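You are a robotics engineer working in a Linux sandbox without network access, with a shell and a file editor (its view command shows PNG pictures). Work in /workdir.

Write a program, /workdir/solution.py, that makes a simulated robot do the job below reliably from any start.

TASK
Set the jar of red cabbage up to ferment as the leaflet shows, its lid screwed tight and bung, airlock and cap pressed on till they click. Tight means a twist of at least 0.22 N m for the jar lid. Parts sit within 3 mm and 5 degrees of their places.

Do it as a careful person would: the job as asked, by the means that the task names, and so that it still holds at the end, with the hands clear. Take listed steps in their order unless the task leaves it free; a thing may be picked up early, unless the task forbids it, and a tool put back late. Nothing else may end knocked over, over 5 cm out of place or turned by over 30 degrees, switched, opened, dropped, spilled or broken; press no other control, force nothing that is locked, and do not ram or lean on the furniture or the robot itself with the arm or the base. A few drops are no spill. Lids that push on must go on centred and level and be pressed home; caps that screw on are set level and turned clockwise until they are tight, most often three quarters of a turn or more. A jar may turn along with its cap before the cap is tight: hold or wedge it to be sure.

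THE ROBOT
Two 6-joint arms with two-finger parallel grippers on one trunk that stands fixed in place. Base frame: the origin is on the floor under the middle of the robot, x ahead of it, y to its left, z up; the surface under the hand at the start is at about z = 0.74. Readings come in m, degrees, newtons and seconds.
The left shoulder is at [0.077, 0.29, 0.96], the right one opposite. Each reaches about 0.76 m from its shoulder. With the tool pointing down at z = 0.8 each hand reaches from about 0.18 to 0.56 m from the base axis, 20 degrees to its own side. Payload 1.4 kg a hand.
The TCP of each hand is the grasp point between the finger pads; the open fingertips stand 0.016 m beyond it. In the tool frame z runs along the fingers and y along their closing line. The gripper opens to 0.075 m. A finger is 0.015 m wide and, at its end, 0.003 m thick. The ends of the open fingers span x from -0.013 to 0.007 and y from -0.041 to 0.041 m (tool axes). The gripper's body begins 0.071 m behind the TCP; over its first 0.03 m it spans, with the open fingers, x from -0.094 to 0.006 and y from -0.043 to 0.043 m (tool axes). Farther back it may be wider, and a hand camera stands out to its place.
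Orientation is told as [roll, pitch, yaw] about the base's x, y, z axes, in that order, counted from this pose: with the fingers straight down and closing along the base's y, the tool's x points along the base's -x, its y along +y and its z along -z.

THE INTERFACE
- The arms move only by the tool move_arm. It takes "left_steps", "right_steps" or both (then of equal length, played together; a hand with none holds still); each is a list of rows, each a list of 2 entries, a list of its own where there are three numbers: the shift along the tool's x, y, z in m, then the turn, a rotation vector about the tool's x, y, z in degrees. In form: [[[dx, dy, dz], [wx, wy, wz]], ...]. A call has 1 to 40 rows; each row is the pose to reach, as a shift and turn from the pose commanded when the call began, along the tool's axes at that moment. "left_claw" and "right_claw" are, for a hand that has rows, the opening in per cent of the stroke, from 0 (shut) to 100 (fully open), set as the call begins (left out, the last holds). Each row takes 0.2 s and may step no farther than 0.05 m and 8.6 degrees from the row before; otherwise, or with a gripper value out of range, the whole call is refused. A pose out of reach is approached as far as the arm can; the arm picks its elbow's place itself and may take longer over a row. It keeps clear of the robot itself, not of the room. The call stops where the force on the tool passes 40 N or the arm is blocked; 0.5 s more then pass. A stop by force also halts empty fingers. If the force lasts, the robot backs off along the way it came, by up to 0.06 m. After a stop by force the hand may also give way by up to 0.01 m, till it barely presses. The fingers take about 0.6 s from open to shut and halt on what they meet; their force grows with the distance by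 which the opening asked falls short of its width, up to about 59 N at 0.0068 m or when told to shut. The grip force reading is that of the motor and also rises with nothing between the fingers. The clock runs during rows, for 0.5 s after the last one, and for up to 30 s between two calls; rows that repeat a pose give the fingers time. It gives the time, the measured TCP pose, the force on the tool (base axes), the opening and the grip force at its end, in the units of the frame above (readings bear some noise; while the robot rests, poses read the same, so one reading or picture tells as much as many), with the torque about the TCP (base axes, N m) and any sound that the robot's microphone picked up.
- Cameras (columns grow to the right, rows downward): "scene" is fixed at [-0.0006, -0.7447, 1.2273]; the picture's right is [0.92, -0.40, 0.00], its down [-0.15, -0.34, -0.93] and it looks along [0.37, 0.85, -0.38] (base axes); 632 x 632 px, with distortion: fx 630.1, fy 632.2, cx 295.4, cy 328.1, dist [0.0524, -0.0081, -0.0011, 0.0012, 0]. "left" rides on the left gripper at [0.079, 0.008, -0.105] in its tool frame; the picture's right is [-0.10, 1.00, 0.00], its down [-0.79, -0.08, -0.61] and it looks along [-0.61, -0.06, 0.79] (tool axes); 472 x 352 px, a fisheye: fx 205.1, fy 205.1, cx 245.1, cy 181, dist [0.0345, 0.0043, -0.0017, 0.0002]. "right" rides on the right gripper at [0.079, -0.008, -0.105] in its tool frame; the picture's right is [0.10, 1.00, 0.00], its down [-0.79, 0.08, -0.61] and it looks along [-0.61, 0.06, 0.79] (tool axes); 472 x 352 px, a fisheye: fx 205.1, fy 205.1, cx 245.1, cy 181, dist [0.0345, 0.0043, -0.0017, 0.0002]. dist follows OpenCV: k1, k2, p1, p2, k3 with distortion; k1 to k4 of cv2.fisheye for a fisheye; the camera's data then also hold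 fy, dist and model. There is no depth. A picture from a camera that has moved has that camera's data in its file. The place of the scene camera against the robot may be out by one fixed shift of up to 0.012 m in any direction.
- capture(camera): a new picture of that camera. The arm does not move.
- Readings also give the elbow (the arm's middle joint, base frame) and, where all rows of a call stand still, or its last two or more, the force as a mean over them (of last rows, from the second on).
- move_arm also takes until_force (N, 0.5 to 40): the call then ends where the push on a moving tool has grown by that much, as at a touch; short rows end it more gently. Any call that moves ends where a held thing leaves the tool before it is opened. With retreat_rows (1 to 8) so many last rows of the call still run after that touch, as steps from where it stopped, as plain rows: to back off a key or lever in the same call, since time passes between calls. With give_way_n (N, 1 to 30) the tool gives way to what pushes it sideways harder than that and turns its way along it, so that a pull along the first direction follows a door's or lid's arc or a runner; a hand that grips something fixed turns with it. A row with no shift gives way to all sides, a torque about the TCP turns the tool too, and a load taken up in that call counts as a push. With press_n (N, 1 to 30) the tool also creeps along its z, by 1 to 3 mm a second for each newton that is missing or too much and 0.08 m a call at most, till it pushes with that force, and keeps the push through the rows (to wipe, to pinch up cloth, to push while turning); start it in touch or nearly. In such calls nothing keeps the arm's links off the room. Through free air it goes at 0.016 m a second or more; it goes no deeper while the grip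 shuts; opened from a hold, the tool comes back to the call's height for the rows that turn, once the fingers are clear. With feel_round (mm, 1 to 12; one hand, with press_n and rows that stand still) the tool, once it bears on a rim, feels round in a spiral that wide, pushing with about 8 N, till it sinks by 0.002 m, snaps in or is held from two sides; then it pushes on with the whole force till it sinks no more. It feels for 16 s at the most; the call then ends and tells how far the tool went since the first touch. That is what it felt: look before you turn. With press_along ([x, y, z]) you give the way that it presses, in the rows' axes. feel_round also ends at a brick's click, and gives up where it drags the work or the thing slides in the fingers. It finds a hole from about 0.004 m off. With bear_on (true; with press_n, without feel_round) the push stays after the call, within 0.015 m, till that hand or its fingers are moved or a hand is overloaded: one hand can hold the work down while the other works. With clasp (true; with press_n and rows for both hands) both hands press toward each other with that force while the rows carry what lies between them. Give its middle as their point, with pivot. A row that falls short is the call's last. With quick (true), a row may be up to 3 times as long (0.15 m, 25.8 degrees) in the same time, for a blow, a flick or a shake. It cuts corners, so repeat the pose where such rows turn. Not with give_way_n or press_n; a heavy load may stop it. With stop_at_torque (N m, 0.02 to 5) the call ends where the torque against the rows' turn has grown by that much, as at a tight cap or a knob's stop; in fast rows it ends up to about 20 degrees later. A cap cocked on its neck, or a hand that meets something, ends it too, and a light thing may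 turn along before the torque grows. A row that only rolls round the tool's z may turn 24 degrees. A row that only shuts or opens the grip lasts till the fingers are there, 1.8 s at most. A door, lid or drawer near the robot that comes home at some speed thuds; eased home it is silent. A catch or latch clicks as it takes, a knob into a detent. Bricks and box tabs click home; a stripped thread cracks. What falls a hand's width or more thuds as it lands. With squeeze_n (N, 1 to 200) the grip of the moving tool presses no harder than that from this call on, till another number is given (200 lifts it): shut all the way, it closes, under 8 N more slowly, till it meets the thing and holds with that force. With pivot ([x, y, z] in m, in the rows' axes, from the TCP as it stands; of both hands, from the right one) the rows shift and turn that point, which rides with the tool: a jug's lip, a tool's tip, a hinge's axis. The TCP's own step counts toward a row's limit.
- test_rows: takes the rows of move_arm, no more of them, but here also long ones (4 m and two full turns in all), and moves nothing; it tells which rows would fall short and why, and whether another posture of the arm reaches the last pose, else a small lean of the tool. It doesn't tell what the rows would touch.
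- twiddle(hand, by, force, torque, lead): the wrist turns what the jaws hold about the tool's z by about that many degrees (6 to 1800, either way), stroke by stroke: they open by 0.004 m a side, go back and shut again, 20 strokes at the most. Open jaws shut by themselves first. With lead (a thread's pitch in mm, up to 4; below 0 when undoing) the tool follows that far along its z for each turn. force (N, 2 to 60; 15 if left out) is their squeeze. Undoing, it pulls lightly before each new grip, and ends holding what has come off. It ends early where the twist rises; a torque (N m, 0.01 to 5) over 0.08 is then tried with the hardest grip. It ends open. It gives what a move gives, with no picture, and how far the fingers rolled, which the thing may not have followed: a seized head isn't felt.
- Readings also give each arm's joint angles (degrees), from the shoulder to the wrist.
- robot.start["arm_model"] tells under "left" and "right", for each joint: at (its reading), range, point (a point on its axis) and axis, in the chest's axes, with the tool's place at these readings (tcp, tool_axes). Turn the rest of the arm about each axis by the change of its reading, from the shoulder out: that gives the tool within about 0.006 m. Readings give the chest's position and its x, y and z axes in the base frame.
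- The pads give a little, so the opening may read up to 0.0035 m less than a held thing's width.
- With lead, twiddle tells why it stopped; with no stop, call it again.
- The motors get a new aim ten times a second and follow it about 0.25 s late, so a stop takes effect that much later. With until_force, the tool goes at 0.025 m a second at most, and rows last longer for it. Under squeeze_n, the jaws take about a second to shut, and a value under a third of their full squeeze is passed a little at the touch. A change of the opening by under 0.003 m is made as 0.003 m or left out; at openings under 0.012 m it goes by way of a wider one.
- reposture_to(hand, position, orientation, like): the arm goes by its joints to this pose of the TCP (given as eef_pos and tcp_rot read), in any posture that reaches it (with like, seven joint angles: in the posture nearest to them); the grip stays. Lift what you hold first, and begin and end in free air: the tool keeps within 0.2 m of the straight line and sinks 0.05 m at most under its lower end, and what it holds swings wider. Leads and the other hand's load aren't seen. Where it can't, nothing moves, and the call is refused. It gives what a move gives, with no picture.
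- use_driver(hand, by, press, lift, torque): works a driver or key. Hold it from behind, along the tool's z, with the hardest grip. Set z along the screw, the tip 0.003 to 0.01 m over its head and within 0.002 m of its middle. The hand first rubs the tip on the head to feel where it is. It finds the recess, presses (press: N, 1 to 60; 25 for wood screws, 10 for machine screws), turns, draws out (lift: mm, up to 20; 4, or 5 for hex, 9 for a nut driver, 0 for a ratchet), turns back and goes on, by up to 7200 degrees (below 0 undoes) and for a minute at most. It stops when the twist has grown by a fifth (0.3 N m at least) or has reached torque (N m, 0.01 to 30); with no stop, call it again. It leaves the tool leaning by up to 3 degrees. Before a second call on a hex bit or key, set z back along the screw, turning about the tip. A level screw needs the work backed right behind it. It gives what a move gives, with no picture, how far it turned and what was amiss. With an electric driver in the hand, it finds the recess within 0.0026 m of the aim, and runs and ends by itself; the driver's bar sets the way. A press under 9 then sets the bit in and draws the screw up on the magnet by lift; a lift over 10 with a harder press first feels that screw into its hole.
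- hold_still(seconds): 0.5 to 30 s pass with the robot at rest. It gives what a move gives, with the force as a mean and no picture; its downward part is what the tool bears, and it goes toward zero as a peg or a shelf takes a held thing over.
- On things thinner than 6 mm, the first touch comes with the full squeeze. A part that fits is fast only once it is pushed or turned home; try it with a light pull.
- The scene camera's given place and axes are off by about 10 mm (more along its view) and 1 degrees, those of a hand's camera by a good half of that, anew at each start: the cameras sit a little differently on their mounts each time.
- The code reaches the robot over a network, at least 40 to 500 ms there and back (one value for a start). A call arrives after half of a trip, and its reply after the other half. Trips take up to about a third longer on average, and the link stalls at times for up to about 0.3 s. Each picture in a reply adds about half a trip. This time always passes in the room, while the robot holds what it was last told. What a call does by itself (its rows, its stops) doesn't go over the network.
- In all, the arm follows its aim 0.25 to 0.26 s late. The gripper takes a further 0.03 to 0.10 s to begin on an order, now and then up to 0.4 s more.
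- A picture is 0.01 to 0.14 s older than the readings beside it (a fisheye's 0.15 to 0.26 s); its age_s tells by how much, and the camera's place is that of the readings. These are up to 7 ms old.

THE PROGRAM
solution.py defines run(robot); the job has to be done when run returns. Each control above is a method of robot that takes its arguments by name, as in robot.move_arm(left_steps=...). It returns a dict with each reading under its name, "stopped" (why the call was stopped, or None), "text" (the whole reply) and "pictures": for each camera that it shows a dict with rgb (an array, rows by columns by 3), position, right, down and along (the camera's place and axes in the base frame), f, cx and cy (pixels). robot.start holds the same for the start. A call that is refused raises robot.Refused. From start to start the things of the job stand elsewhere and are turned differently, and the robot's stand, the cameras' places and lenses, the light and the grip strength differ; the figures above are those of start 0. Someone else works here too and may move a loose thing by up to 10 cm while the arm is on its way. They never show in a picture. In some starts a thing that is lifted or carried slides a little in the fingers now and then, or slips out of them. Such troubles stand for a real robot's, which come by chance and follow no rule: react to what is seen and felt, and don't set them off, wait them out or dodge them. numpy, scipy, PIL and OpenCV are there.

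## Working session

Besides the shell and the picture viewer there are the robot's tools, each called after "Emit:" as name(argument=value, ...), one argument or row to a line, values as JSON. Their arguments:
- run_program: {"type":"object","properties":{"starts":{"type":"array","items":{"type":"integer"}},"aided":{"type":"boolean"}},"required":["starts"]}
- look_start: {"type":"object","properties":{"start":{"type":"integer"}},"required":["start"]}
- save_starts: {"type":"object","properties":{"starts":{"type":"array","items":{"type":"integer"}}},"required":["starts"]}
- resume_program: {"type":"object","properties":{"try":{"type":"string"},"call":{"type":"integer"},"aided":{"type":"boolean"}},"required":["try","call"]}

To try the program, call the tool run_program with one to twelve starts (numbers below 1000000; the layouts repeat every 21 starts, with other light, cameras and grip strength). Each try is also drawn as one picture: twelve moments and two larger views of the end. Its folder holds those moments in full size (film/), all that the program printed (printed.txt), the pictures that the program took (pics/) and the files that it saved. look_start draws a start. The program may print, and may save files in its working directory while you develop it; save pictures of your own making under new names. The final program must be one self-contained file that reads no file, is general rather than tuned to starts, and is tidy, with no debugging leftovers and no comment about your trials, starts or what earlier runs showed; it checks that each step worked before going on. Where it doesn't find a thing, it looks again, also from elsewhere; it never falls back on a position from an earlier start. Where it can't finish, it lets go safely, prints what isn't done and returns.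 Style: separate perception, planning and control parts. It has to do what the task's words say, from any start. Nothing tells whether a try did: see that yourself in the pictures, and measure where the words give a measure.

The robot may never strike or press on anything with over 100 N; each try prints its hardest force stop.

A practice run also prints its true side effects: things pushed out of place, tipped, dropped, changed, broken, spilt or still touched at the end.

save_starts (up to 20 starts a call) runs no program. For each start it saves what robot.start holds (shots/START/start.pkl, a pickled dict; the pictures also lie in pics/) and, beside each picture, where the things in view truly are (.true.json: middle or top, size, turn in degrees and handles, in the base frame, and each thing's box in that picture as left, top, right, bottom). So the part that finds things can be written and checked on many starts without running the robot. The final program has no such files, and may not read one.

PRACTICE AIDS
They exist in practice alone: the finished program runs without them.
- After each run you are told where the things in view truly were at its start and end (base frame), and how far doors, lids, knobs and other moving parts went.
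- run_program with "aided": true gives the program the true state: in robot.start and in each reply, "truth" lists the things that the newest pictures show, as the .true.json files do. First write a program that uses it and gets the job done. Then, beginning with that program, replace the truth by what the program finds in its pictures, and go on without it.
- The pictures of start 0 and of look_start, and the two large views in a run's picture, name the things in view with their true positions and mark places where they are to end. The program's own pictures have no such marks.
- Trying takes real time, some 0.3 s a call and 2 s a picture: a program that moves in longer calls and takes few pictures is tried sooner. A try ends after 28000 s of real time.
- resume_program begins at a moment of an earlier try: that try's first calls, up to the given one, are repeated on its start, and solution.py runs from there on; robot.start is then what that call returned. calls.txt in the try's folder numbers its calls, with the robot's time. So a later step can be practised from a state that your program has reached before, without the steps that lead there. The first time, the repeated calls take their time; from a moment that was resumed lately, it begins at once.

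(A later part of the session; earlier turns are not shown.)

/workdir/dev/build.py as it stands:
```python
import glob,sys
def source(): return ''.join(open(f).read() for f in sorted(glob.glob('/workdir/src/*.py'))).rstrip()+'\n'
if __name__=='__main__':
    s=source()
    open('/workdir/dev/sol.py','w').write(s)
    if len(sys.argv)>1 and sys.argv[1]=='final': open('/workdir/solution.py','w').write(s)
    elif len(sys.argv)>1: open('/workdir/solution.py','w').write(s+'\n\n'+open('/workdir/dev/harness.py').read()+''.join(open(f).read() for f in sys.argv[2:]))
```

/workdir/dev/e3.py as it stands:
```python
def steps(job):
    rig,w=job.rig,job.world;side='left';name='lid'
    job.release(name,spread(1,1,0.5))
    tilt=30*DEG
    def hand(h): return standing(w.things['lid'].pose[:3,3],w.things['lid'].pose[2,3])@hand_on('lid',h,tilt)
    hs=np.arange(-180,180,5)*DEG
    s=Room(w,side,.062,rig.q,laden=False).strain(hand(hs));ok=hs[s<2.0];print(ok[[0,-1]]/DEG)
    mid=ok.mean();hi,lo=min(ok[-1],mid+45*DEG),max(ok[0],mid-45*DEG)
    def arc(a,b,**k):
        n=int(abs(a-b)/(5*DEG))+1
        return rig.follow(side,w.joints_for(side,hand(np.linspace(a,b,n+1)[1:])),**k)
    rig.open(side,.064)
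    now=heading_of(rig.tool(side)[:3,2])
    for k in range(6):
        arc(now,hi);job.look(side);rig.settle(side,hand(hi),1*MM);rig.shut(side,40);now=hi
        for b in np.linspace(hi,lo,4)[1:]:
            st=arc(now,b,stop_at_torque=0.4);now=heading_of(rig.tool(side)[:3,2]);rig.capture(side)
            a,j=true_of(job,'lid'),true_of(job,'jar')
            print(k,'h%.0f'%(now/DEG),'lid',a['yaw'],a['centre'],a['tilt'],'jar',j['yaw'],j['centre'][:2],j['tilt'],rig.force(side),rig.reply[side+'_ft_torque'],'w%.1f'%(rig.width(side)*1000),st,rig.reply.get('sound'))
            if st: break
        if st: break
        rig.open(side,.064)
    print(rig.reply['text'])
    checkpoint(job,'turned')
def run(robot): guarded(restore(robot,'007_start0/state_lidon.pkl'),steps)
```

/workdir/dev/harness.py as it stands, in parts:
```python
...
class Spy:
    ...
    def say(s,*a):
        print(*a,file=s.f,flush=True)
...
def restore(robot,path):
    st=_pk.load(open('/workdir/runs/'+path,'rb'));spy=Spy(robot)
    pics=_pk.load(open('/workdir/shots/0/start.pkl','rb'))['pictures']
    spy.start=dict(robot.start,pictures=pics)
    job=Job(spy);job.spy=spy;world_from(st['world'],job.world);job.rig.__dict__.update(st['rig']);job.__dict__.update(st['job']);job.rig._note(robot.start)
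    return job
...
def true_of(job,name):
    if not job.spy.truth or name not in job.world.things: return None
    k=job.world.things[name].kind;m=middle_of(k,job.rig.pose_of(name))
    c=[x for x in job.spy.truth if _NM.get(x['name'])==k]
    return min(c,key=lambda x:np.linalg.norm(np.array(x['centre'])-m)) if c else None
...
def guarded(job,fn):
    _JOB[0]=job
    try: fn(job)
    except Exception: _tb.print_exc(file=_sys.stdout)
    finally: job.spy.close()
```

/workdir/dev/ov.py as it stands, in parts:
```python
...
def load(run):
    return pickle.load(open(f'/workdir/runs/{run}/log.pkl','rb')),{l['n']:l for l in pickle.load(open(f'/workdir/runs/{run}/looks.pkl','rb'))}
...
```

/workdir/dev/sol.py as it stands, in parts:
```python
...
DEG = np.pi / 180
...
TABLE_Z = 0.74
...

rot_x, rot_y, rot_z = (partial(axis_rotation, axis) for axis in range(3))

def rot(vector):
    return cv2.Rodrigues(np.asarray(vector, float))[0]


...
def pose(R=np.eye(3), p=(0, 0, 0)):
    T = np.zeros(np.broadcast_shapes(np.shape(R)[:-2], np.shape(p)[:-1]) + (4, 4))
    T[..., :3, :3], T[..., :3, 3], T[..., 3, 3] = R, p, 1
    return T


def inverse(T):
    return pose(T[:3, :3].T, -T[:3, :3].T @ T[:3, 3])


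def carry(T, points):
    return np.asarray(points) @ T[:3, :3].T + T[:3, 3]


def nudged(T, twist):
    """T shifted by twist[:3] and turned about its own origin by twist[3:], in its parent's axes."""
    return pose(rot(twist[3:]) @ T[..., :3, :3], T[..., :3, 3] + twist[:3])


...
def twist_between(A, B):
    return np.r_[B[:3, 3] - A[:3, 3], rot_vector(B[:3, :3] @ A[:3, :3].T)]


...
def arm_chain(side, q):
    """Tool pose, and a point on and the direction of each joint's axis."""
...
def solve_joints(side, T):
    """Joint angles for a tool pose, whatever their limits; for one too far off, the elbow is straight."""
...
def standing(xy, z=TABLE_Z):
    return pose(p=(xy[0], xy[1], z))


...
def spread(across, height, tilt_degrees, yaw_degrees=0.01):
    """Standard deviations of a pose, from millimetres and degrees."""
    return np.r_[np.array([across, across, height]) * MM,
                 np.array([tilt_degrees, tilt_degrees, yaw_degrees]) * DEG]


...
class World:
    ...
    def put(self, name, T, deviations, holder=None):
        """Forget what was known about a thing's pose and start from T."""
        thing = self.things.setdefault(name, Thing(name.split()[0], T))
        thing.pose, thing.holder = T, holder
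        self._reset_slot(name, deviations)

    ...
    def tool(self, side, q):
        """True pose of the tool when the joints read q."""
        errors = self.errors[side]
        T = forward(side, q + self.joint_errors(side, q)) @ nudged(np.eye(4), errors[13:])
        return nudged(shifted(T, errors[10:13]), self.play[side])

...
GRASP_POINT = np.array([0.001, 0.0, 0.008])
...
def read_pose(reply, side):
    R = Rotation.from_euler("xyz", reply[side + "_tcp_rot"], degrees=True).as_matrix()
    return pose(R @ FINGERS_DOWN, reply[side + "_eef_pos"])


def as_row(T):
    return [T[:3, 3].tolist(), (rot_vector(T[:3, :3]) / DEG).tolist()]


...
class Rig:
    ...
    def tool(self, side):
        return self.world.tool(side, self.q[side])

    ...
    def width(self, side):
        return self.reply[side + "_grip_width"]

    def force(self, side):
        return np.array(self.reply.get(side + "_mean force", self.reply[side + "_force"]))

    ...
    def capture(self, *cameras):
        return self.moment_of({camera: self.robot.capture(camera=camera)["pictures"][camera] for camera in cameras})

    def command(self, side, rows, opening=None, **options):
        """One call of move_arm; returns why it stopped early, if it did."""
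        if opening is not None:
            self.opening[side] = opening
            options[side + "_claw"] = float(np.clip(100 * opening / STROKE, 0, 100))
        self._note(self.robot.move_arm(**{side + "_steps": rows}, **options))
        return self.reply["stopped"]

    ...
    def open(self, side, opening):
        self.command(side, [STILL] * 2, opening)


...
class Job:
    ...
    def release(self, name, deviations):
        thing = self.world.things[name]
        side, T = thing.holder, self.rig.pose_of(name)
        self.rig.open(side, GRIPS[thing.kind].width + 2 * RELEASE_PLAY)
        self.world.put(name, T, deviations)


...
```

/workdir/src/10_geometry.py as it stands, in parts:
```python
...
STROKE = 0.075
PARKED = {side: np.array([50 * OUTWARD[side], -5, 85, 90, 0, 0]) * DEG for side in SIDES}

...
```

Emit:
resume_program(
  try="007_start0",
  call=118,
  aided=true,
)

```text
start 0: the program ran to its end; ended at 285 s after 73 calls; force stops 0; side effects: none; picture: runs/008_start0/film.png
truly, at the start (base frame, m): pickling jar middle [0.513, 0.074, 0.815], turned 56.0 degrees; pressing grid middle [0.319, 0.179, 0.763], turned -15.0 degrees; pickle weight middle [0.341, 0.293, 0.748], turned 13.0 degrees; pickle weight middle [0.535, 0.238, 0.748], turned 48.0 degrees; airlock float middle [0.246, 0.07, 0.758], turned -41.0 degrees; jar lid middle [0.524, 0.382, 0.756], turned 165.0 degrees; rubber bung middle [0.426, -0.287, 0.755], turned -81.0 degrees; airlock middle [0.37, 0.044, 0.757], turned -75.0 degrees; airlock cap middle [0.349, -0.17, 0.748], turned -6.0 degrees; airlock stand middle [0.475, -0.08, 0.752], turned -90.0 degrees
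truly, at the end (base frame, m): pickling jar middle [0.512, 0.073, 0.815], turned 56.0 degrees; pressing grid middle [0.513, 0.071, 0.863], turned -16.0 degrees; pickle weight middle [0.513, 0.071, 0.852], turned -19.0 degrees; pickle weight middle [0.513, 0.071, 0.868], turned 28.0 degrees; airlock float middle [0.246, 0.07, 0.758], turned -41.0 degrees; jar lid middle [0.512, 0.073, 0.897], turned -53.0 degrees; rubber bung middle [0.426, -0.287, 0.755], turned -81.0 degrees; airlock middle [0.37, 0.044, 0.757], turned -75.0 degrees; airlock cap middle [0.349, -0.17, 0.748], turned -6.0 degrees; airlock stand middle [0.475, -0.08, 0.752], turned -90.0 degrees; leaflet middle [0.746, 0.03, 0.873], turned -82.0 degrees
12, 0.073, 0.901] 0 jar 56.0 [0.512, 0.073] 0 [-0.9  0.2 -2.4] [-0.04, 0.07, 0.08] w44.6 None None
1 h-72 lid -50.0 [0.512, 0.073, 0.901] 0 jar 56.0 [0.512, 0.073] 0 [-2.2  0.8 -4.4] [-0.1, -0.13, 0.06] w44.6 None None
2 h-12 lid -80.0 [0.512, 0.073, 0.901] 0 jar 56.0 [0.512, 0.073] 0 [-0.3  0.6  1.8] [0.0, 0.11, 0.03] w44.6 None None
2 h-43 lid -110.0 [0.512, 0.073, 0.9] 0 jar 56.0 [0.512, 0.073] 0 [-1.3  0.8  0.2] [-0.07, 0.07, 0.04] w44.6 None None
2 h-72 lid -140.0 [0.512, 0.073, 0.9] 0 jar 56.0 [0.512, 0.073] 0 [-3.4  1.1 -2.5] [-0.09, -0.24, 0.05] w44.6 None None
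3 h-12 lid -170.0 [0.512, 0.073, 0.9] 0 jar 56.0 [0.512, 0.073] 0 [ 2.6 -0.7  1.2] [0.03, 0.1, 0.02] w44.6 None None
3 h-42 lid 160.0 [0.512, 0.073, 0.899] 0 jar 56.0 [0.512, 0.073] 0 [-0.8  0.9 -0.1] [-0.11, 0.22, 0.05] w44.6 None None
3 h-72 lid 129.0 [0.512, 0.073, 0.899] 0 jar 56.0 [0.512, 0.073] 0 [-2.2  1.  -1.9] [-0.08, 0.05, 0.08] w44.6 None None
4 h-12 lid 99.0 [0.512, 0.073, 0.898] 0 jar 56.0 [0.512, 0.073] 0 [ 1.3 -1.1  0.3] [-0.04, -0.06, 0.04] w44.6 None None
4 h-42 lid 68.0 [0.512, 0.073, 0.898] 0 jar 56.0 [0.512, 0.073] 0 [-1.   0.6 -3.4] [-0.01, 0.16, 0.04] w44.5 None None
4 h-72 lid 38.0 [0.512, 0.073, 0.898] 0 jar 56.0 [0.512, 0.073] 0 [-0.1  0.2 -5.6] [-0.05, -0.04, 0.02] w44.5 None None
5 h-12 lid 9.0 [0.512, 0.073, 0.897] 0 jar 56.0 [0.512, 0.073] 0 [ 1.8 -0.7  2.6] [-0.02, 0.12, 0.05] w44.5 None None
5 h-42 lid -22.0 [0.512, 0.073, 0.897] 0 jar 56.0 [0.512, 0.073] 0 [-2.   1.2 -0.1] [-0.09, 0.01, 0.01] w44.5 None None
5 h-73 lid -53.0 [0.512, 0.073, 0.897] 0 jar 56.0 [0.512, 0.073] 0 [-2.6  0.3 -1.6] [0.01, 0.01, 0.0] w44.5 None None
t: 284.7
left_eef_pos: [0.5118, 0.0747, 0.9167]
left_tcp_rot: [-0.7, -30.5, -69.6]
left_force: [2.0, -0.9, 0.4]
left_mean force: [1.14, -0.41, -0.52]
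left_ft_torque: [0.05, -0.03, 0.02]
left_grip_width: 0.0644
left_grasp_force: 0.0
left_joint angles: [22.5, 41.3, 0.0, 64.0, 53.3, 67.7, -43.0]
left_elbow: [0.239, 0.2262, 1.1579]
right_eef_pos: [0.2164, -0.4635, 1.0649]
right_tcp_rot: [-0.1, -9.3, -46.3]
right_force: [0.1, 0.0, 0.2]
right_mean force: [-0.2, -0.05, -0.03]
right_ft_torque: [-0.05, 0.02, 0.01]
right_grip_width: 0.0751
right_grasp_force: 0.0
right_joint angles: [-46.2, -5.7, 0.0, 89.4, 87.0, 90.1, 0.1]
right_elbow: [0.0559, -0.2958, 1.2229]
left joints allow a turn about the tool's z of: [70.0, -160.0]
chest position: [-0.0001, 0.0, 0.9599]
chest axes: [[1.0, 0.0, 0.0], [0.0, 1.0, 0.0], [0.0, 0.0, 1.0]]
checkpoint turned call 73
```

```bash
cd /workdir && tail -1 runs/008_start0/calls.txt; python3 - <<'EOF'
s=open('/workdir/dev/e3.py').read()
s=s.replace("    job.release(name,spread(1,1,0.5))\n","    w.put(name,standing(w.things['lid'].pose[:3,3],TABLE_Z+.1405),spread(1,1,0.5))\n")
s=s.replace("007_start0/state_lidon","008_start0/state_turned").replace("range(6)","range(3)").replace("np.linspace(hi,lo,4)","np.linspace(hi,lo,10)").replace("    print(rig.reply['text'])\n","")
s=s.replace("print(k,'h%.0f'","job.spy.say('>>',k,'h%.0f'").replace("stop_at_torque=0.4","stop_at_torque=0.6")
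s=s.replace("if st: break\n        if st","if rig.reply[side+'_ft_torque'][2]>0.7: st=1\n            if st: break\n        if st")
open('/workdir/dev/e3.py','w').write(s)
EOF
python3 dev/build.py dev dev/e3.py
```

```text
191 284.7 s move_arm
```

Emit:
resume_program(
  try="008_start0",
  call=191,
  aided=true,
)

```text
start 0: the program ran to its end; ended at 370 s after 72 calls; force stops 0; side effects: none; picture: runs/009_start0/film.png
truly, at the start (base frame, m): pickling jar middle [0.513, 0.074, 0.815], turned 56.0 degrees; pressing grid middle [0.319, 0.179, 0.763], turned -15.0 degrees; pickle weight middle [0.341, 0.293, 0.748], turned 13.0 degrees; pickle weight middle [0.535, 0.238, 0.748], turned 48.0 degrees; airlock float middle [0.246, 0.07, 0.758], turned -41.0 degrees; jar lid middle [0.524, 0.382, 0.756], turned 165.0 degrees; rubber bung middle [0.426, -0.287, 0.755], turned -81.0 degrees; airlock middle [0.37, 0.044, 0.757], turned -75.0 degrees; airlock cap middle [0.349, -0.17, 0.748], turned -6.0 degrees; airlock stand middle [0.475, -0.08, 0.752], turned -90.0 degrees
truly, at the end (base frame, m): pickling jar middle [0.511, 0.071, 0.815], turned -7.0 degrees; pressing grid middle [0.511, 0.07, 0.863], turned -79.0 degrees; pickle weight middle [0.51, 0.07, 0.852], turned -82.0 degrees; pickle weight middle [0.51, 0.069, 0.868], turned -35.0 degrees; airlock float middle [0.246, 0.07, 0.758], turned -41.0 degrees; jar lid middle [0.511, 0.071, 0.895], turned 63.0 degrees; rubber bung middle [0.426, -0.287, 0.755], turned -81.0 degrees; airlock middle [0.37, 0.044, 0.757], turned -75.0 degrees; airlock cap middle [0.349, -0.17, 0.748], turned -6.0 degrees; airlock stand middle [0.475, -0.08, 0.752], turned -90.0 degrees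; leaflet middle [0.746, 0.03, 0.873], turned -82.0 degrees
[-105.   50.]
checkpoint turned call 72
```

```bash
cd /workdir && grep '>>' runs/009_start0/trace.txt
```

```text
>> 0 h8 lid -35.0 [0.512, 0.073, 0.897] 0 jar 56.0 [0.512, 0.073] 0 [ 1.6 -1.3  2.6] [-0.06, 0.11, 0.02] w43.9 None None
>> 0 h-2 lid -45.0 [0.512, 0.073, 0.897] 0 jar 56.0 [0.512, 0.073] 0 [-1.5  1.   1.6] [-0.21, -0.12, 0.04] w43.9 None None
>> 0 h-13 lid -56.0 [0.512, 0.073, 0.897] 0 jar 56.0 [0.512, 0.073] 0 [0.3 0.1 2.6] [-0.09, 0.13, 0.04] w43.9 None None
>> 0 h-22 lid -65.0 [0.512, 0.073, 0.897] 0 jar 56.0 [0.512, 0.073] 0 [1.2 0.3 3.3] [-0.02, 0.2, 0.06] w43.9 None None
>> 0 h-32 lid -75.0 [0.512, 0.073, 0.896] 0 jar 56.0 [0.512, 0.073] 0 [-0.2  1.   0.4] [-0.15, 0.37, 0.04] w43.9 None None
>> 0 h-43 lid -85.0 [0.512, 0.073, 0.896] 0 jar 56.0 [0.512, 0.073] 0 [-3.5  2.2 -0.9] [-0.19, -0.02, 0.04] w43.9 None None
>> 0 h-52 lid -95.0 [0.512, 0.073, 0.896] 0 jar 56.0 [0.512, 0.073] 0 [-1.2  0.6 -2.4] [-0.04, 0.41, 0.01] w43.9 None None
>> 0 h-62 lid -105.0 [0.512, 0.073, 0.896] 0 jar 56.0 [0.512, 0.073] 0 [-2.1  1.2 -2.7] [-0.14, 0.22, 0.01] w43.9 None None
>> 0 h-72 lid -115.0 [0.512, 0.073, 0.896] 0 jar 56.0 [0.512, 0.073] 0 [-1.8  1.2 -2.5] [-0.11, 0.18, 0.03] w43.9 None None
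>> 1 h8 lid -125.0 [0.512, 0.073, 0.896] 0 jar 56.0 [0.512, 0.073] 0 [ 1.6 -0.6  1.9] [-0.07, 0.09, 0.05] w44.1 None None
>> 1 h-2 lid -135.0 [0.512, 0.073, 0.896] 0 jar 56.0 [0.512, 0.073] 0 [ 2.  -0.6  2.7] [-0.08, 0.14, 0.04] w43.9 None None
>> 1 h-12 lid -146.0 [0.512, 0.073, 0.896] 0 jar 56.0 [0.512, 0.073] 0 [0.5 0.1 1.3] [-0.12, -0.08, 0.04] w43.9 None None
>> 1 h-23 lid -156.0 [0.512, 0.073, 0.896] 0 jar 56.0 [0.512, 0.073] 0 [-0.5  0.6  0.9] [-0.12, -0.1, 0.05] w43.9 None None
>> 1 h-32 lid -165.0 [0.512, 0.073, 0.895] 0 jar 56.0 [0.512, 0.073] 0 [ 2.6 -0.3  1.2] [-0.14, 0.3, 0.04] w43.9 None None
>> 1 h-43 lid -176.0 [0.512, 0.073, 0.895] 0 jar 56.0 [0.512, 0.073] 0 [-0.4  0.6  0.1] [-0.09, 0.33, 0.06] w43.9 None None
>> 1 h-52 lid 175.0 [0.512, 0.073, 0.895] 0 jar 56.0 [0.512, 0.073] 0 [-1.4  0.7  0. ] [-0.11, 0.07, 0.04] w43.9 None None
>> 1 h-63 lid 164.0 [0.512, 0.073, 0.895] 0 jar 56.0 [0.512, 0.073] 0 [-2.9  0.6 -0.8] [-0.1, -0.22, 0.06] w43.9 None None
>> 1 h-72 lid 154.0 [0.512, 0.073, 0.895] 0 jar 56.0 [0.512, 0.073] 0 [-3.   0.4 -1.5] [-0.09, -0.19, 0.1] w43.9 None None
>> 2 h9 lid 145.0 [0.512, 0.073, 0.895] 0 jar 55.0 [0.512, 0.073] 0 [ 0.2 -1.2  0.2] [0.0, -0.16, 0.17] w43.9 None None
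>> 2 h-2 lid 135.0 [0.513, 0.073, 0.895] 0 jar 55.0 [0.513, 0.073] 0 [-0.3  0.8 -1.6] [-0.05, -0.22, 0.28] w43.9 None None
>> 2 h-12 lid 125.0 [0.512, 0.072, 0.895] 0 jar 51.0 [0.512, 0.072] 0 [ 2.8 -1.5  0.1] [0.02, 0.27, 0.35] w43.9 None None
>> 2 h-23 lid 114.0 [0.512, 0.071, 0.895] 0 jar 42.0 [0.512, 0.071] 0 [ 1.6 -1.5 -0.8] [-0.03, 0.04, 0.33] w43.9 None None
>> 2 h-33 lid 104.0 [0.51, 0.073, 0.895] 0 jar 33.0 [0.51, 0.073] 0 [ 1.4 -1.2 -1.8] [0.04, 0.24, 0.22] w43.9 None None
>> 2 h-43 lid 93.0 [0.509, 0.073, 0.895] 0 jar 23.0 [0.509, 0.073] 0 [-3.5  0.9 -3.2] [0.02, -0.26, 0.19] w43.9 None None
>> 2 h-52 lid 85.0 [0.512, 0.075, 0.895] 0 jar 14.0 [0.512, 0.075] 0 [ 1.8  0.1 -0.2] [0.04, 0.39, 0.2] w43.9 None None
>> 2 h-62 lid 74.0 [0.513, 0.072, 0.895] 0 jar 4.0 [0.513, 0.072] 0 [-2.8  0.8 -3.8] [0.02, -0.07, 0.27] w43.9 None None
>> 2 h-73 lid 63.0 [0.511, 0.071, 0.895] 0 jar -7.0 [0.511, 0.071] 0 [-2.9  1.3 -5.3] [-0.12, -0.14, 0.15] w43.9 None None
```

```bash
cd /workdir && grep -n "claw" runs/009_start0/trace.txt | cut -c1-120; tail -1 runs/009_start0/calls.txt; cat > dev/e4.py <<'EOF'
def steps(job):
    rig,w=job.rig,job.world;side='left';name='lid'
    w.put('lid',standing(carry(rig.tool(side),GRASP_POINT),TABLE_Z+.1385),spread(1,1,1))
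    for k in range(11):
        T=rig.tool(side);down=-T[2,:3];c=np.r_[w.things['lid'].pose[:2,3],0]
        goal=pose(p=c)@pose(rot_z(-8*DEG))@pose(p=-c)@T
        rows=[as_row(inverse(T)@nudged(T,twist_between(T,goal)*f)) for f in (.5,1,1,1)]
        st=rig.command(side,rows,press_n=15,press_along=down.tolist());rig.capture(side)
        a,j=true_of(job,'lid'),true_of(job,'jar')
        job.spy.say('>>',k,'lid',a['yaw'],a['centre'],a['tilt'],'jar',j['yaw'],j['centre'][:2],j['tilt'],rig.force(side),rig.reply[side+'_ft_torque'],'w%.1f'%(rig.width(side)*1000),st)
    print(rig.reply['text'][:700])
def run(robot): guarded(restore(robot,'009_start0/state_turned.pkl'),steps)
EOF
python3 dev/build.py dev dev/e4.py
```

```text
1:#1 t286 move l n2 d[0. 0. 0.] {'left_claw': 85.33} -> p[511.7  74.5 917.1] F[ 1.5 -0.5  0. ] M[0.03, 0.01, -0.01] w64.
8:#7 t297 move l n3 d[0. 0. 0.] {'squeeze_n': 40, 'left_claw': 0.0} -> p[510.9  68.2 916. ] F[-1.4  1.4  0.1] M[-0.36, -
36:#26 t316 move l n2 d[0. 0. 0.] {'left_claw': 85.33} -> p[514.   72.1 916.5] F[ 0.3 -0.3 -0.5] M[0.01, 0.0, 0.05] w64.
41:#30 t325 move l n3 d[0. 0. 0.] {'squeeze_n': 40, 'left_claw': 0.0} -> p[511.8  68.7 914.5] F[0.3 0.2 1. ] M[-0.06, 0.
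69:#49 t343 move l n2 d[0. 0. 0.] {'left_claw': 85.33} -> p[511.2  74.  914.8] F[ 1.5 -0.8 -0.4] M[0.04, 0.01, 0.03] w64
74:#53 t351 move l n3 d[0. 0. 0.] {'squeeze_n': 40, 'left_claw': 0.0} -> p[511.2  68.7 913.1] F[-0.2  0.2  0.1] M[0.05, 
102:#72 t370 move l n2 d[0. 0. 0.] {'left_claw': 85.33} -> p[515.2  70.4 917.5] F[-0.3 -0.3 -1.2] M[0.01, 0.02, 0.03] w6
263 370.1 s move_arm
```

Emit:
resume_program(
  try="009_start0",
  call=244,
  aided=true,
)

```text
start 0: the program ran to its end; ended at 371 s after 22 calls; force stops 0; side effects: pj lid is still touched; picture: runs/010_start0/film.png
truly, at the start (base frame, m): pickling jar middle [0.513, 0.074, 0.815], turned 56.0 degrees; pressing grid middle [0.319, 0.179, 0.763], turned -15.0 degrees; pickle weight middle [0.341, 0.293, 0.748], turned 13.0 degrees; pickle weight middle [0.535, 0.238, 0.748], turned 48.0 degrees; airlock float middle [0.246, 0.07, 0.758], turned -41.0 degrees; jar lid middle [0.524, 0.382, 0.756], turned 165.0 degrees; rubber bung middle [0.426, -0.287, 0.755], turned -81.0 degrees; airlock middle [0.37, 0.044, 0.757], turned -75.0 degrees; airlock cap middle [0.349, -0.17, 0.748], turned -6.0 degrees; airlock stand middle [0.475, -0.08, 0.752], turned -90.0 degrees
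truly, at the end (base frame, m): pickling jar middle [0.542, 0.045, 0.817], turned -2.0 degrees; pressing grid middle [0.54, 0.043, 0.865], turned -73.0 degrees; pickle weight middle [0.539, 0.043, 0.853], turned -77.0 degrees; pickle weight middle [0.539, 0.042, 0.869], turned -30.0 degrees; airlock float middle [0.246, 0.07, 0.758], turned -41.0 degrees; jar lid middle [0.539, 0.044, 0.896], turned 68.0 degrees; rubber bung middle [0.426, -0.287, 0.755], turned -81.0 degrees; airlock middle [0.37, 0.044, 0.757], turned -75.0 degrees; airlock cap middle [0.349, -0.17, 0.748], turned -6.0 degrees; airlock stand middle [0.475, -0.08, 0.752], turned -90.0 degrees; leaflet middle [0.746, 0.03, 0.873], turned -82.0 degrees
t: 370.6
left_eef_pos: [0.5327, 0.046, 0.9092]
left_tcp_rot: [0.1, -40.7, -66.2]
left_force: [3.2, 2.6, 12.7]
left_mean force: [2.81, 1.62, 13.84]
left_ft_torque: [0.03, 0.6, 0.07]
left_grip_width: 0.0439
left_grasp_force: 35.5
left_joint angles: [22.8, 40.2, 0.0, 71.5, 36.2, 63.4, -35.7]
left_elbow: [0.2359, 0.2261, 1.1618]
right_eef_pos: [0.2163, -0.4633, 1.065]
right_tcp_rot: [-0.1, -9.3, -46.3]
right_force: [-0.2, 1.3, -0.1]
right_mean force: [-0.11, 0.3, -0.35]
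right_ft_torque: [-0.01, -0.01, 0.0]
right_grip_width: 0.0751
right_grasp_force: 0.0
right_joint angles: [-46.2, -5.7, 0.0, 89.4, 87.0, 90.1, 0.1]
right_elbow: [0.0559, -0.2958, 1.2229]
left joints allow a turn about the tool's z
```

```bash
cd /workdir && cut -c1-250 runs/010_start0/trace.txt | grep -v capture
```

```text
#1 t353 move l n4 d[-0.   0.4  0. ] {'press_n': 15, 'press_along': [0.5, -0.0, 0.87]} -> p[511.7  70.6 909.8] F[-3.8  0.3 15.6] M[-0.06, 0.15, 0.17] w43.9 g35  
>> 0 lid 147.0 [0.512, 0.073, 0.895] 0 jar 56.0 [0.512, 0.073] 0 [-3.8  0.3 15.6] [-0.06, 0.15, 0.17] w43.9 None
#3 t355 move l n4 d[-0.1  0.2  0.1] {'press_n': 15, 'press_along': [0.51, -0.0, 0.86]} -> p[511.4  70.8 909.8] F[-5.7  2.  14.4] M[-0.25, 0.02, 0.19] w43.9 g35  
>> 1 lid 140.0 [0.512, 0.073, 0.895] 0 jar 55.0 [0.512, 0.073] 0 [-5.7  2.  14.4] [-0.25, 0.02, 0.19] w43.9 None
#5 t356 move l n4 d[-0.1  0.2  0.1] {'press_n': 15, 'press_along': [0.52, -0.0, 0.86]} -> p[511.3  71.5 909.8] F[-5.3  1.6 16.8] M[-0.16, 0.17, 0.25] w43.9 g35  
>> 2 lid 133.0 [0.513, 0.073, 0.895] 0 jar 55.0 [0.513, 0.073] 0 [-5.3  1.6 16.8] [-0.16, 0.17, 0.25] w43.9 None
#7 t358 move l n4 d[-0.2  0.2  0.1] {'press_n': 15, 'press_along': [0.52, 0.0, 0.85]} -> p[513.7  71.7 909.8] F[-6.4  4.  14.6] M[-0.44, -0.05, 0.15] w43.9 g35  
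>> 3 lid 125.0 [0.517, 0.075, 0.895] 0 jar 50.0 [0.516, 0.075] 0 [-6.4  4.  14.6] [-0.44, -0.05, 0.15] w43.9 None
#9 t360 move l n4 d[-0.2 -0.1  0.1] {'press_n': 15, 'press_along': [0.52, 0.0, 0.85]} -> p[516.   72.  909.7] F[-4.8  4.5 14.4] M[-0.34, 0.12, 0.25] w43.9 g36  
>> 4 lid 117.0 [0.52, 0.076, 0.895] 0 jar 46.0 [0.52, 0.076] 0 [-4.8  4.5 14.4] [-0.34, 0.12, 0.25] w43.9 None
#11 t362 move l n4 d[-0.4 -0.4  0.2] {'press_n': 15, 'press_along': [0.53, 0.0, 0.85]} -> p[521.9  71.4 909.3] F[-2.   4.8 15.3] M[-0.34, 0.42, 0.26] w43.9 g35  
>> 5 lid 110.0 [0.526, 0.075, 0.895] 0 jar 39.0 [0.526, 0.075] 0 [-2.   4.8 15.3] [-0.34, 0.42, 0.26] w43.9 None
#13 t364 move l n4 d[-0.6 -1.2  0.4] {'press_n': 15, 'press_along': [0.55, -0.0, 0.83]} -> p[526.1  67.6 909.6] F[-0.3  5.5 14.2] M[-0.45, 0.62, 0.06] w43.9 g35  
>> 6 lid 102.0 [0.531, 0.071, 0.895] 0 jar 31.0 [0.531, 0.071] 0 [-0.3  5.5 14.2] [-0.45, 0.62, 0.06] w43.9 None
#15 t365 move l n4 d[-0.6 -1.9  0.4] {'press_n': 15, 'press_along': [0.57, -0.01, 0.82]} -> p[530.2  63.  909.4] F[ 1.7  4.4 13.3] M[-0.3, 0.67, 0.0] w43.9 g35  
>> 7 lid 93.0 [0.535, 0.065, 0.895] 0 jar 23.0 [0.536, 0.065] 0 [ 1.7  4.4 13.3] [-0.3, 0.67, 0.0] w43.9 None
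#17 t367 move l n4 d[-0.7 -2.7  0.5] {'press_n': 15, 'press_along': [0.59, -0.01, 0.8]} -> p[532.6  57.2 909.5] F[ 2.4  3.8 14.2] M[-0.2, 0.73, -0.04] w43.9 g35  
>> 8 lid 85.0 [0.538, 0.058, 0.895] 1 jar 15.0 [0.539, 0.059] 1 [ 2.4  3.8 14.2] [-0.2, 0.73, -0.04] w43.9 None
#19 t369 move l n4 d[-0.7 -3.4  0.5] {'press_n': 15, 'press_along': [0.61, -0.01, 0.79]} -> p[533.2  51.7 909.3] F[ 2.3  2.9 13.8] M[-0.08, 0.7, 0.03] w43.9 g35  
>> 9 lid 77.0 [0.54, 0.051, 0.896] 1 jar 6.0 [0.541, 0.052] 1 [ 2.3  2.9 13.8] [-0.08, 0.7, 0.03] w43.9 None
#21 t371 move l n4 d[-0.8 -3.9  0.6] {'press_n': 15, 'press_along': [0.63, -0.01, 0.78]} -> p[532.7  46.  909.2] F[ 2.8  1.6 13.8] M[0.03, 0.6, 0.07] w43.9 g36  
>> 10 lid 68.0 [0.539, 0.044, 0.896] 2 jar -2.0 [0.542, 0.045] 2 [ 2.8  1.6 13.8] [0.03, 0.6, 0.07] w43.9 None
```

```bash
cd /workdir && cat > dev/stiff.py <<'EOF'
import sys,pickle
sys.path.insert(0,'/workdir/dev')
from sol import *
np.set_printoptions(precision=2,suppress=True,linewidth=190)
def jac(side,q):
    T,P,A=arm_chain(side,q);return np.c_[np.cross(A,T[:3,3]-P),A].T
logs=[pickle.load(open(f'runs/{r}/log.pkl','rb')) for r in ('006_start0','007_start0','008_start0','009_start0')]
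L=[logs[0][0]]+[e for l in logs for e in l[1:]]
side='left';cmd=read_pose(L[0][2],side);X=[];Y=[]
for i,(n,kw,r) in enumerate(L[1:],1):
    if n!='move_arm' or side+'_steps' not in kw: continue
    row=kw[side+'_steps'][-1];cmd=cmd@pose(rot(np.array(row[1])*DEG),row[0])
    rd=read_pose(r,side);q=solve_joints(side,rd);dq=(solve_joints(side,cmd)-q)/DEG
    tau=-jac(side,q).T@np.r_[r[side+'_force'],r[side+'_ft_torque']]
    X.append(dq);Y.append(tau)
    if i%6==0 or 44<i<53 or 108<i<121: print(i,twist_between(rd,cmd)[:3]*1000,dq,tau,r['stopped'] or '')
X=np.array(X);Y=np.array(Y)
for j in range(6): print(j,np.polyfit(X[:,j],Y[:,j],1),np.corrcoef(X[:,j],Y[:,j])[0,1],Y[:,j].std())
print([t for t in L[-2][2]['truth'] if 'lid' in t['name'] or 'jar' in t['name']])
EOF
python3 dev/stiff.py; cat runs/009_start0/printed.txt | tail -5
```

```text
6 [ 0.8   0.29 -0.32] [ 0.01  0.1  -0.05 -0.06  0.21  0.36] [ 0.23 -0.14 -0.54 -0.5   0.13 -0.  ] 
12 [-32.52  37.22  33.39] [12.5  -2.48 -6.16  2.44  0.15  0.13] [-0.02 -0.13 -0.    0.18 -0.05 -0.02] 
30 [41.65 82.09 24.47] [15.34 -3.7  -2.73  3.6   3.18 -4.61] [-0.01 -0.   -0.02 -0.03  0.01  0.01] 
36 [ 48.18 115.68  32.67] [12.35 -0.32 -6.12  3.86  4.65 -2.06] [ 0.57 -0.95 -1.32 -0.91  0.18 -0.06] 
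45 [ 52.6  119.86  33.01] [12.93 -0.92 -5.2   3.6   4.47 -2.92] [-0.09  1.04  1.14  0.55 -0.03  0.04] 
47 [ 52.93 120.61  30.89] [12.98 -1.11 -4.35  2.76  4.68 -2.6 ] [-0.2   2.31  1.32  0.13  0.07  0.03] 
49 [ 52.75 120.78  26.98] [12.95 -0.57 -4.51  2.91  4.76 -2.7 ] [ 0.28  5.13  3.12  0.45  0.18 -0.08] 
51 [ 53.35 120.38  32.18] [12.94 -1.21 -4.47  2.9   4.77 -2.69] [ 0.25  0.09 -0.02 -0.08  0.08 -0.02] 
52 [ 49.9  116.44  34.4 ] [12.37 -0.52 -6.11  3.89  5.04 -2.19] [ 0.03 -0.52 -0.33 -0.05  0.03 -0.03] 
60 [15.68 85.95 33.26] [14.77 -5.41 -3.28  4.03  1.93 -3.56] [-0.14 -0.19 -0.18 -0.07 -0.1   0.  ] 
66 [ 51.21 117.35  33.19] [12.51 -0.84 -5.21  3.1   4.91 -2.56] [-0.46  0.11  0.08 -0.   -0.17  0.07] 
72 [ 53.54 121.12  33.72] [13.1  -1.23 -4.8   3.33  4.36 -2.86] [-0.14  0.79  0.66  0.26 -0.04  0.03] 
78 [ 22.28 128.37  44.68] [13.73 -3.18 -4.56  3.74  3.27 -2.62] [ 0.59 -0.01  0.01 -0.01  0.2  -0.03] 
84 [ 48.94 115.29  33.35] [12.21 -0.71 -5.47  3.25  4.97 -2.51] [ 0.01 -1.16 -1.06 -0.49  0.   -0.01] 
108 [ 50.15 115.79  32.97] [12.54 -0.8  -5.19  3.34  4.32 -2.65] [-0.02 -0.23 -0.24 -0.13 -0.02 -0.03] 
109 [ 50.42 115.73  32.87] [12.5  -1.12 -4.59  2.76  4.47 -2.69] [-0.23  0.27  0.14 -0.01 -0.07  0.02] 
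111 [ 50.52 116.17  33.72] [12.41 -1.41 -4.25  2.54  4.88 -2.85] [-0.31  1.22  1.05  0.43 -0.02  0.01] 
113 [ 51.02 117.22  32.89] [12.44 -1.26 -4.32  2.57  5.16 -3.  ] [-0.06  1.04  1.04  0.45  0.05 -0.  ] 
115 [ 51.32 118.74  31.01] [12.54 -1.14 -4.12  2.39  5.34 -3.15] [ 0.03  1.46  0.48 -0.2   0.2  -0.09] 
117 [ 51.3  119.71  28.13] [12.58 -0.93 -3.89  2.19  5.48 -3.36] [-0.12  4.79  2.99  0.48  0.16  0.  ] 
119 [ 51.2  119.31  28.53] [12.59 -0.82 -4.17  2.47  5.32 -3.29] [-0.22  2.18  1.13  0.    0.08 -0.01] 
120 [ 48.3  118.11  28.13] [12.6  -0.85 -4.21  3.03  4.52 -3.13] [-0.22  2.84  1.87  0.38  0.09  0.01] 
126 [ 45.16 119.18  31.01] [12.73 -0.72 -4.7   3.64  4.64 -2.56] [-0.05  0.58  0.9   0.66 -0.04 -0.09] 
132 [ 44.84 118.9   33.02] [12.64 -0.28 -7.27  6.4   4.96 -2.05] [-0.01  0.01 -0.28 -0.25  0.13 -0.06] 
138 [ 50.85 116.85  33.21] [12.49 -0.84 -4.5   2.06  5.34 -2.54] [-0.1   0.45  0.39  0.16 -0.07 -0.03] 
144 [ 49.24 114.38  36.42] [12.44 -0.64 -6.98  5.    4.35 -1.99] [-0.17 -2.23 -1.75 -0.53 -0.17 -0.05] 
150 [ 50.2  118.04  32.18] [12.66 -0.74 -4.54  2.34  5.18 -2.37] [-0.23 -0.06 -0.52 -0.5  -0.09  0.07] 
156 [ 50.5  115.17  35.76] [12.55 -0.69 -6.68  4.52  4.3  -2.51] [ 1.21 -1.51 -1.73 -0.88  0.29 -0.14] 
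162 [ 50.05 116.76  33.22] [12.49 -0.94 -4.36  2.11  5.33 -2.31] [-0.25  0.35  0.15 -0.03 -0.08  0.01] 
174 [ 51.68 116.77  34.57] [12.63 -1.05 -4.78  2.64  4.52 -3.64] [ 0.07  0.02  0.3   0.31  0.03 -0.07] 
180 [ 49.25 117.1   33.18] [12.52 -0.41 -6.76  5.01  4.78 -2.27] [ 0.11  0.17 -0.1  -0.2   0.05 -0.06] 
192 [ 49.53 115.94  34.53] [12.58 -0.33 -7.17  5.21  4.39 -2.21] [-0.24 -0.04  0.38  0.42 -0.11  0.08] 
198 [ 51.19 117.63  32.81] [12.71 -1.12 -3.97  1.69  5.04 -2.39] [-0.11 -0.09 -0.69 -0.51  0.17 -0.03] 
222 [ 50.7  116.69  32.57] [12.66 -0.85 -4.56  2.39  4.55 -3.03] [-0.17  1.18  1.07  0.44 -0.02 -0.1 ] 
228 [ 49.54 116.57  32.91] [12.54 -1.25 -4.45  3.13  4.42 -3.44] [-0.56  0.2  -0.28 -0.28 -0.14 -0.03] 
234 [ 49.62 118.25  33.99] [12.68 -0.79 -6.07  4.99  4.54 -3.47] [-0.08  0.1  -0.05 -0.11  0.09 -0.1 ] 
240 [ 49.7  117.13  34.91] [12.57 -0.52 -6.98  5.19  4.82 -2.32] [-0.46  0.22  0.6   0.51 -0.18  0.07] 
0 [-0.   -0.02] -0.013445783116829476 0.2972897029892939
1 [0.01 0.11] 0.012613736807750294 1.0166845694224311
2 [0.13 0.65] 0.23227796370496348 0.8182408102100175
3 [-0.   -0.04] -0.004661094087714155 0.38742554255424677
4 [ 0.01 -0.03] 0.09329082779893849 0.10227635867416533
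5 [0.05 0.1 ] 0.5357557293182295 0.08552991965143025
[{'name': 'pickling jar', 'centre': [0.511, 0.071, 0.815], 'size': [0.113, 0.113, 0.15], 'yaw': -7.0, 'tilt': 0, 'foot_top_z': [0.74, 0.89]}, {'name': 'jar lid', 'centre': [0.511, 0.071, 0.895], 'size': [0.104, 0.104, 0.033], 'yaw': 63.0, 'tilt': 0, 'foot_top_z': [0.878, 0.911]}]
[-105.   50.]
checkpoint turned call 72
```

```bash
cd /workdir && head -16 runs/006_start0/trace.txt | cut -c1-200; python3 - <<'EOF'
import pickle
l=pickle.load(open('/workdir/runs/006_start0/log.pkl','rb'))
for i in (8,10,12): print(i,[x for x in l[i][2]['text'].split('\n') if not x.startswith(('right','chest'))])
EOF
```

```text
#1 t4 move r n19 d[  51.2 -378.1  -78.6]  -> p[ 264.8 -426.5 1065.7] F[ 0.5 -0.1  1.2] M[-0.02, -0.01, 0.01] w75.1 g0  
#2 t7 move l n13 d[ 68.8  48.2 -24.8]  -> p[ 240.5  174.3 1030.3] F[ 0.7 -0.9  0.6] M[-0.02, 0.03, 0.0] w75.1 g0  
#3 capture left
#4 t10 move l n9 d[-40.4  81.8 -10.2]  -> p[ 331.8  172.9 1040.2] F[-0.4  0.2 -0.5] M[-0.02, 0.05, 0.0] w75.1 g0  
#5 capture left
#6 t13 move l n11 d[-85.7 104.6   5.5]  -> p[ 452.5  229.6 1050.4] F[-1.3  0.6 -1.1] M[-0.01, 0.01, 0.03] w75.1 g0  
#7 capture left
#8 t17 move l n15 d[ 59.6 157.3  -5.8]  -> p[ 335.4  348.5 1030.5] F[1.5 0.3 0.3] M[0.04, 0.01, 0.04] w75.1 g0  
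#9 capture left
#10 t20 move l n12 d[103.6  11.7  -8.5]  -> p[ 251.1  409.9 1029.2] F[0.9 0.6 0.2] M[-0.04, -0.03, 0.01] w75.1 g0  
#11 capture left
#12 t22 move l n7 d[  7.6  77.9 -51.4]  -> p[ 237.8  436.3 1047.3] F[ 0.4  0.3 -0.6] M[0.06, 0.0, 0.02] w75.1 g0  
#13 t26 move r n18 d[186.4 175.4  10.2]  -> p[ 238.4 -170.6 1031.6] F[0.3 0.4 0.5] M[-0.01, -0.02, -0.02] w75.1 g0  
#14 capture right
#15 t29 move r n9 d[-35.6 -84.4  -9.1]  -> p[ 328.8 -175.2 1040.7] F[-0.9 -0.5 -0.9] M[0.0, -0.02, 0.01] w75.1 g0  
#16 capture right
8 ['t: 16.7', 'left_eef_pos: [0.3354, 0.3485, 1.0305]', 'left_tcp_rot: [0.3, -4.9, -29.2]', 'left_force: [0.2, 0.1, 0.8]', 'left_mean force: [1.51, 0.29, 0.35]', 'left_ft_torque: [0.04, 0.01, 0.04]', 'left_grip_width: 0.0751', 'left_grasp_force: 0.0', 'left_joint angles: [-6.3, 6.7, 0.0, 85.3, 83.9, 87.4, -35.4]', 'left_elbow: [0.11, 0.3061, 1.2221]', "left joints allow a turn about the tool's z of: [80.0, -160.0]"]
10 ['t: 20.2', 'left_eef_pos: [0.2511, 0.4099, 1.0292]', 'left_tcp_rot: [-0.1, -0.2, 29.7]', 'left_force: [-0.3, 0.8, 0.0]', 'left_mean force: [0.87, 0.59, 0.23]', 'left_ft_torque: [-0.04, -0.03, 0.01]', 'left_grip_width: 0.0751', 'left_grasp_force: 0.0', 'left_joint angles: [-29.9, -1.0, 0.0, 94.3, 86.5, 89.9, -0.3]', 'left_elbow: [0.074, 0.308, 1.2239]', "left joints allow a turn about the tool's z of: [110.0, -110.0]"]
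12 ['t: 21.6', 'left_eef_pos: [0.2378, 0.4363, 1.0473]', 'left_tcp_rot: [-0.1, -3.6, 37.5]', 'left_force: [0.4, 0.3, -0.6]', 'left_ft_torque: [0.06, 0.0, 0.02]', 'left_grip_width: 0.0751', 'left_grasp_force: 0.0', 'left_joint angles: [-37.5, -2.4, 0.0, 90.9, 87.8, 89.9, 0.0]', 'left_elbow: [0.0669, 0.3048, 1.224]', 'left hand out of reach, approached as far as the arm can: row 2 (row 2: joint 4 at its end (1 is at the shoulder); short by 0.013 m and 3.0 degrees)', "left joints allow a turn about the tool's z of: [90.0, -90.0]"]
```

```bash
cd /workdir && sed -i 's/np.array(\[50 \* OUTWARD\[side\], -5, 85, 90, 0, 0\])/np.array([50 * OUTWARD[side], -5, 90, 80, 0, 0])/' src/10_geometry.py && python3 - <<'EOF'
s=open('dev/stiff.py').read()
s=s.replace("    rd=read_pose(r,side);","    if i==12: cmd=read_pose(r,side)\n    rd=read_pose(r,side);").replace("if i%6==0 or 44<i<53 or 108<i<121:","if i%12==0 or 44<i<53 or 108<i<121:")
s=s.replace("for j in range(6): print","X=X[10:];Y=Y[10:]\nimport itertools\nfor j in range(6): print(np.round(X[:,j].std(),2),end=' ');print")
open('dev/stiff.py','w').write(s)
EOF
python3 dev/stiff.py
```

```text
12 [0. 0. 0.] [0. 0. 0. 0. 0. 0.] [-0.02 -0.13 -0.    0.18 -0.05 -0.02] 
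36 [-0.08 -0.25  0.03] [ 0.16  0.08 -0.14  0.11 -0.56  0.1 ] [ 0.57 -0.95 -1.32 -0.91  0.18 -0.06] 
45 [ 0.94 -0.65 -0.04] [ 0.1   0.44 -0.78  0.5  -0.42 -0.16] [-0.09  1.04  1.14  0.55 -0.03  0.04] 
47 [ 0.87 -0.1  -2.09] [ 0.11  0.27  0.03 -0.33 -0.2   0.17] [-0.2   2.31  1.32  0.13  0.07  0.03] 
49 [ 0.44 -0.27 -6.03] [ 0.03  0.89 -0.25 -0.13 -0.08  0.13] [ 0.28  5.13  3.12  0.45  0.18 -0.08] 
51 [ 1.04 -0.67 -0.83] [ 0.02  0.25 -0.21 -0.14 -0.08  0.15] [ 0.25  0.09 -0.02 -0.08  0.08 -0.02] 
52 [ 0.97 -0.45  1.67] [ 0.04  0.2  -0.69  0.41 -0.09  0.13] [ 0.03 -0.52 -0.33 -0.05  0.03 -0.03] 
60 [-0.38 -1.38 -0.65] [ 0.05  0.21 -0.15  0.2  -0.54  0.09] [-0.14 -0.19 -0.18 -0.07 -0.1   0.  ] 
72 [1.34 0.05 0.66] [ 0.22  0.23 -0.51  0.25 -0.45  0.01] [-0.14  0.79  0.66  0.26 -0.04  0.03] 
84 [ 0.56 -1.06  0.61] [-0.04 -0.05  0.03 -0.26 -0.17 -0.2 ] [ 0.01 -1.16 -1.06 -0.49  0.   -0.01] 
108 [ 1.38 -0.69  0.32] [ 0.2   0.37 -0.64  0.26 -0.58  0.1 ] [-0.02 -0.23 -0.24 -0.13 -0.02 -0.03] 
109 [ 1.31 -0.96  0.26] [ 0.11  0.1  -0.11 -0.3  -0.41  0.1 ] [-0.23  0.27  0.14 -0.01 -0.07  0.02] 
111 [ 1.25 -0.55  1.16] [-0.   -0.14  0.13 -0.46  0.02 -0.01] [-0.31  1.22  1.05  0.43 -0.02  0.01] 
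113 [1.87 0.35 0.23] [ 0.01  0.03  0.01 -0.39  0.32 -0.14] [-0.06  1.04  1.04  0.45  0.05 -0.  ] 
115 [ 2.24  1.57 -1.77] [ 0.08  0.18  0.17 -0.55  0.51 -0.27] [ 0.03  1.46  0.48 -0.2   0.2  -0.09] 
117 [ 2.18  2.19 -4.77] [ 0.07  0.44  0.35 -0.72  0.67 -0.46] [-0.12  4.79  2.99  0.48  0.16  0.  ] 
119 [ 2.08  1.79 -4.37] [ 0.08  0.55  0.06 -0.44  0.51 -0.39] [-0.22  2.18  1.13  0.    0.08 -0.01] 
120 [-0.82  0.59 -4.77] [ 0.09  0.52  0.03  0.12 -0.29 -0.23] [-0.22  2.84  1.87  0.38  0.09  0.01] 
132 [-3.26  2.92  0.31] [ 0.22  0.19 -0.63  1.65 -0.19 -0.23] [-0.01  0.01 -0.28 -0.25  0.13 -0.06] 
144 [ 0.14 -2.07  3.89] [ 0.04 -0.12 -0.5   0.26 -0.76  0.02] [-0.17 -2.23 -1.75 -0.53 -0.17 -0.05] 
156 [ 1.46 -1.64  3.09] [ 0.13 -0.16 -0.19 -0.22 -0.81 -0.5 ] [ 1.21 -1.51 -1.73 -0.88  0.29 -0.14] 
180 [0.15 0.1  0.46] [ 0.11  0.11 -0.28  0.27 -0.31 -0.23] [ 0.11  0.17 -0.1  -0.2   0.05 -0.06] 
192 [ 0.52 -1.09  1.77] [ 0.13  0.23 -0.7   0.46 -0.7  -0.2 ] [-0.24 -0.04  0.38  0.42 -0.11  0.08] 
228 [-0.51 -0.42  0.52] [ 0.03  0.1  -0.35  0.43 -0.45 -0.56] [-0.56  0.2  -0.28 -0.28 -0.14 -0.03] 
240 [0.69 0.03 2.12] [ 0.1   0.1  -0.61  0.5  -0.27 -0.28] [-0.46  0.22  0.6   0.51 -0.18  0.07] 
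0.07 0 [ 0.5 -0.1] 0.12316583318056415 0.3059696697659803
0.23 1 [ 2.25 -0.28] 0.49601472454939954 1.0503942329076967
0.34 2 [0.26 0.12] 0.10510717552520457 0.8427865720159677
0.58 3 [ 0.18 -0.08] 0.26425322121413364 0.3975348348490464
0.34 4 [0.07 0.03] 0.22847378207217872 0.10438076791520082
0.54 5 [ 0.13 -0.01] 0.8094811424644496 0.0879457271920697
[{'name': 'pickling jar', 'centre': [0.511, 0.071, 0.815], 'size': [0.113, 0.113, 0.15], 'yaw': -7.0, 'tilt': 0, 'foot_top_z': [0.74, 0.89]}, {'name': 'jar lid', 'centre': [0.511, 0.071, 0.895], 'size': [0.104, 0.104, 0.033], 'yaw': 63.0, 'tilt': 0, 'foot_top_z': [0.878, 0.911]}]
```

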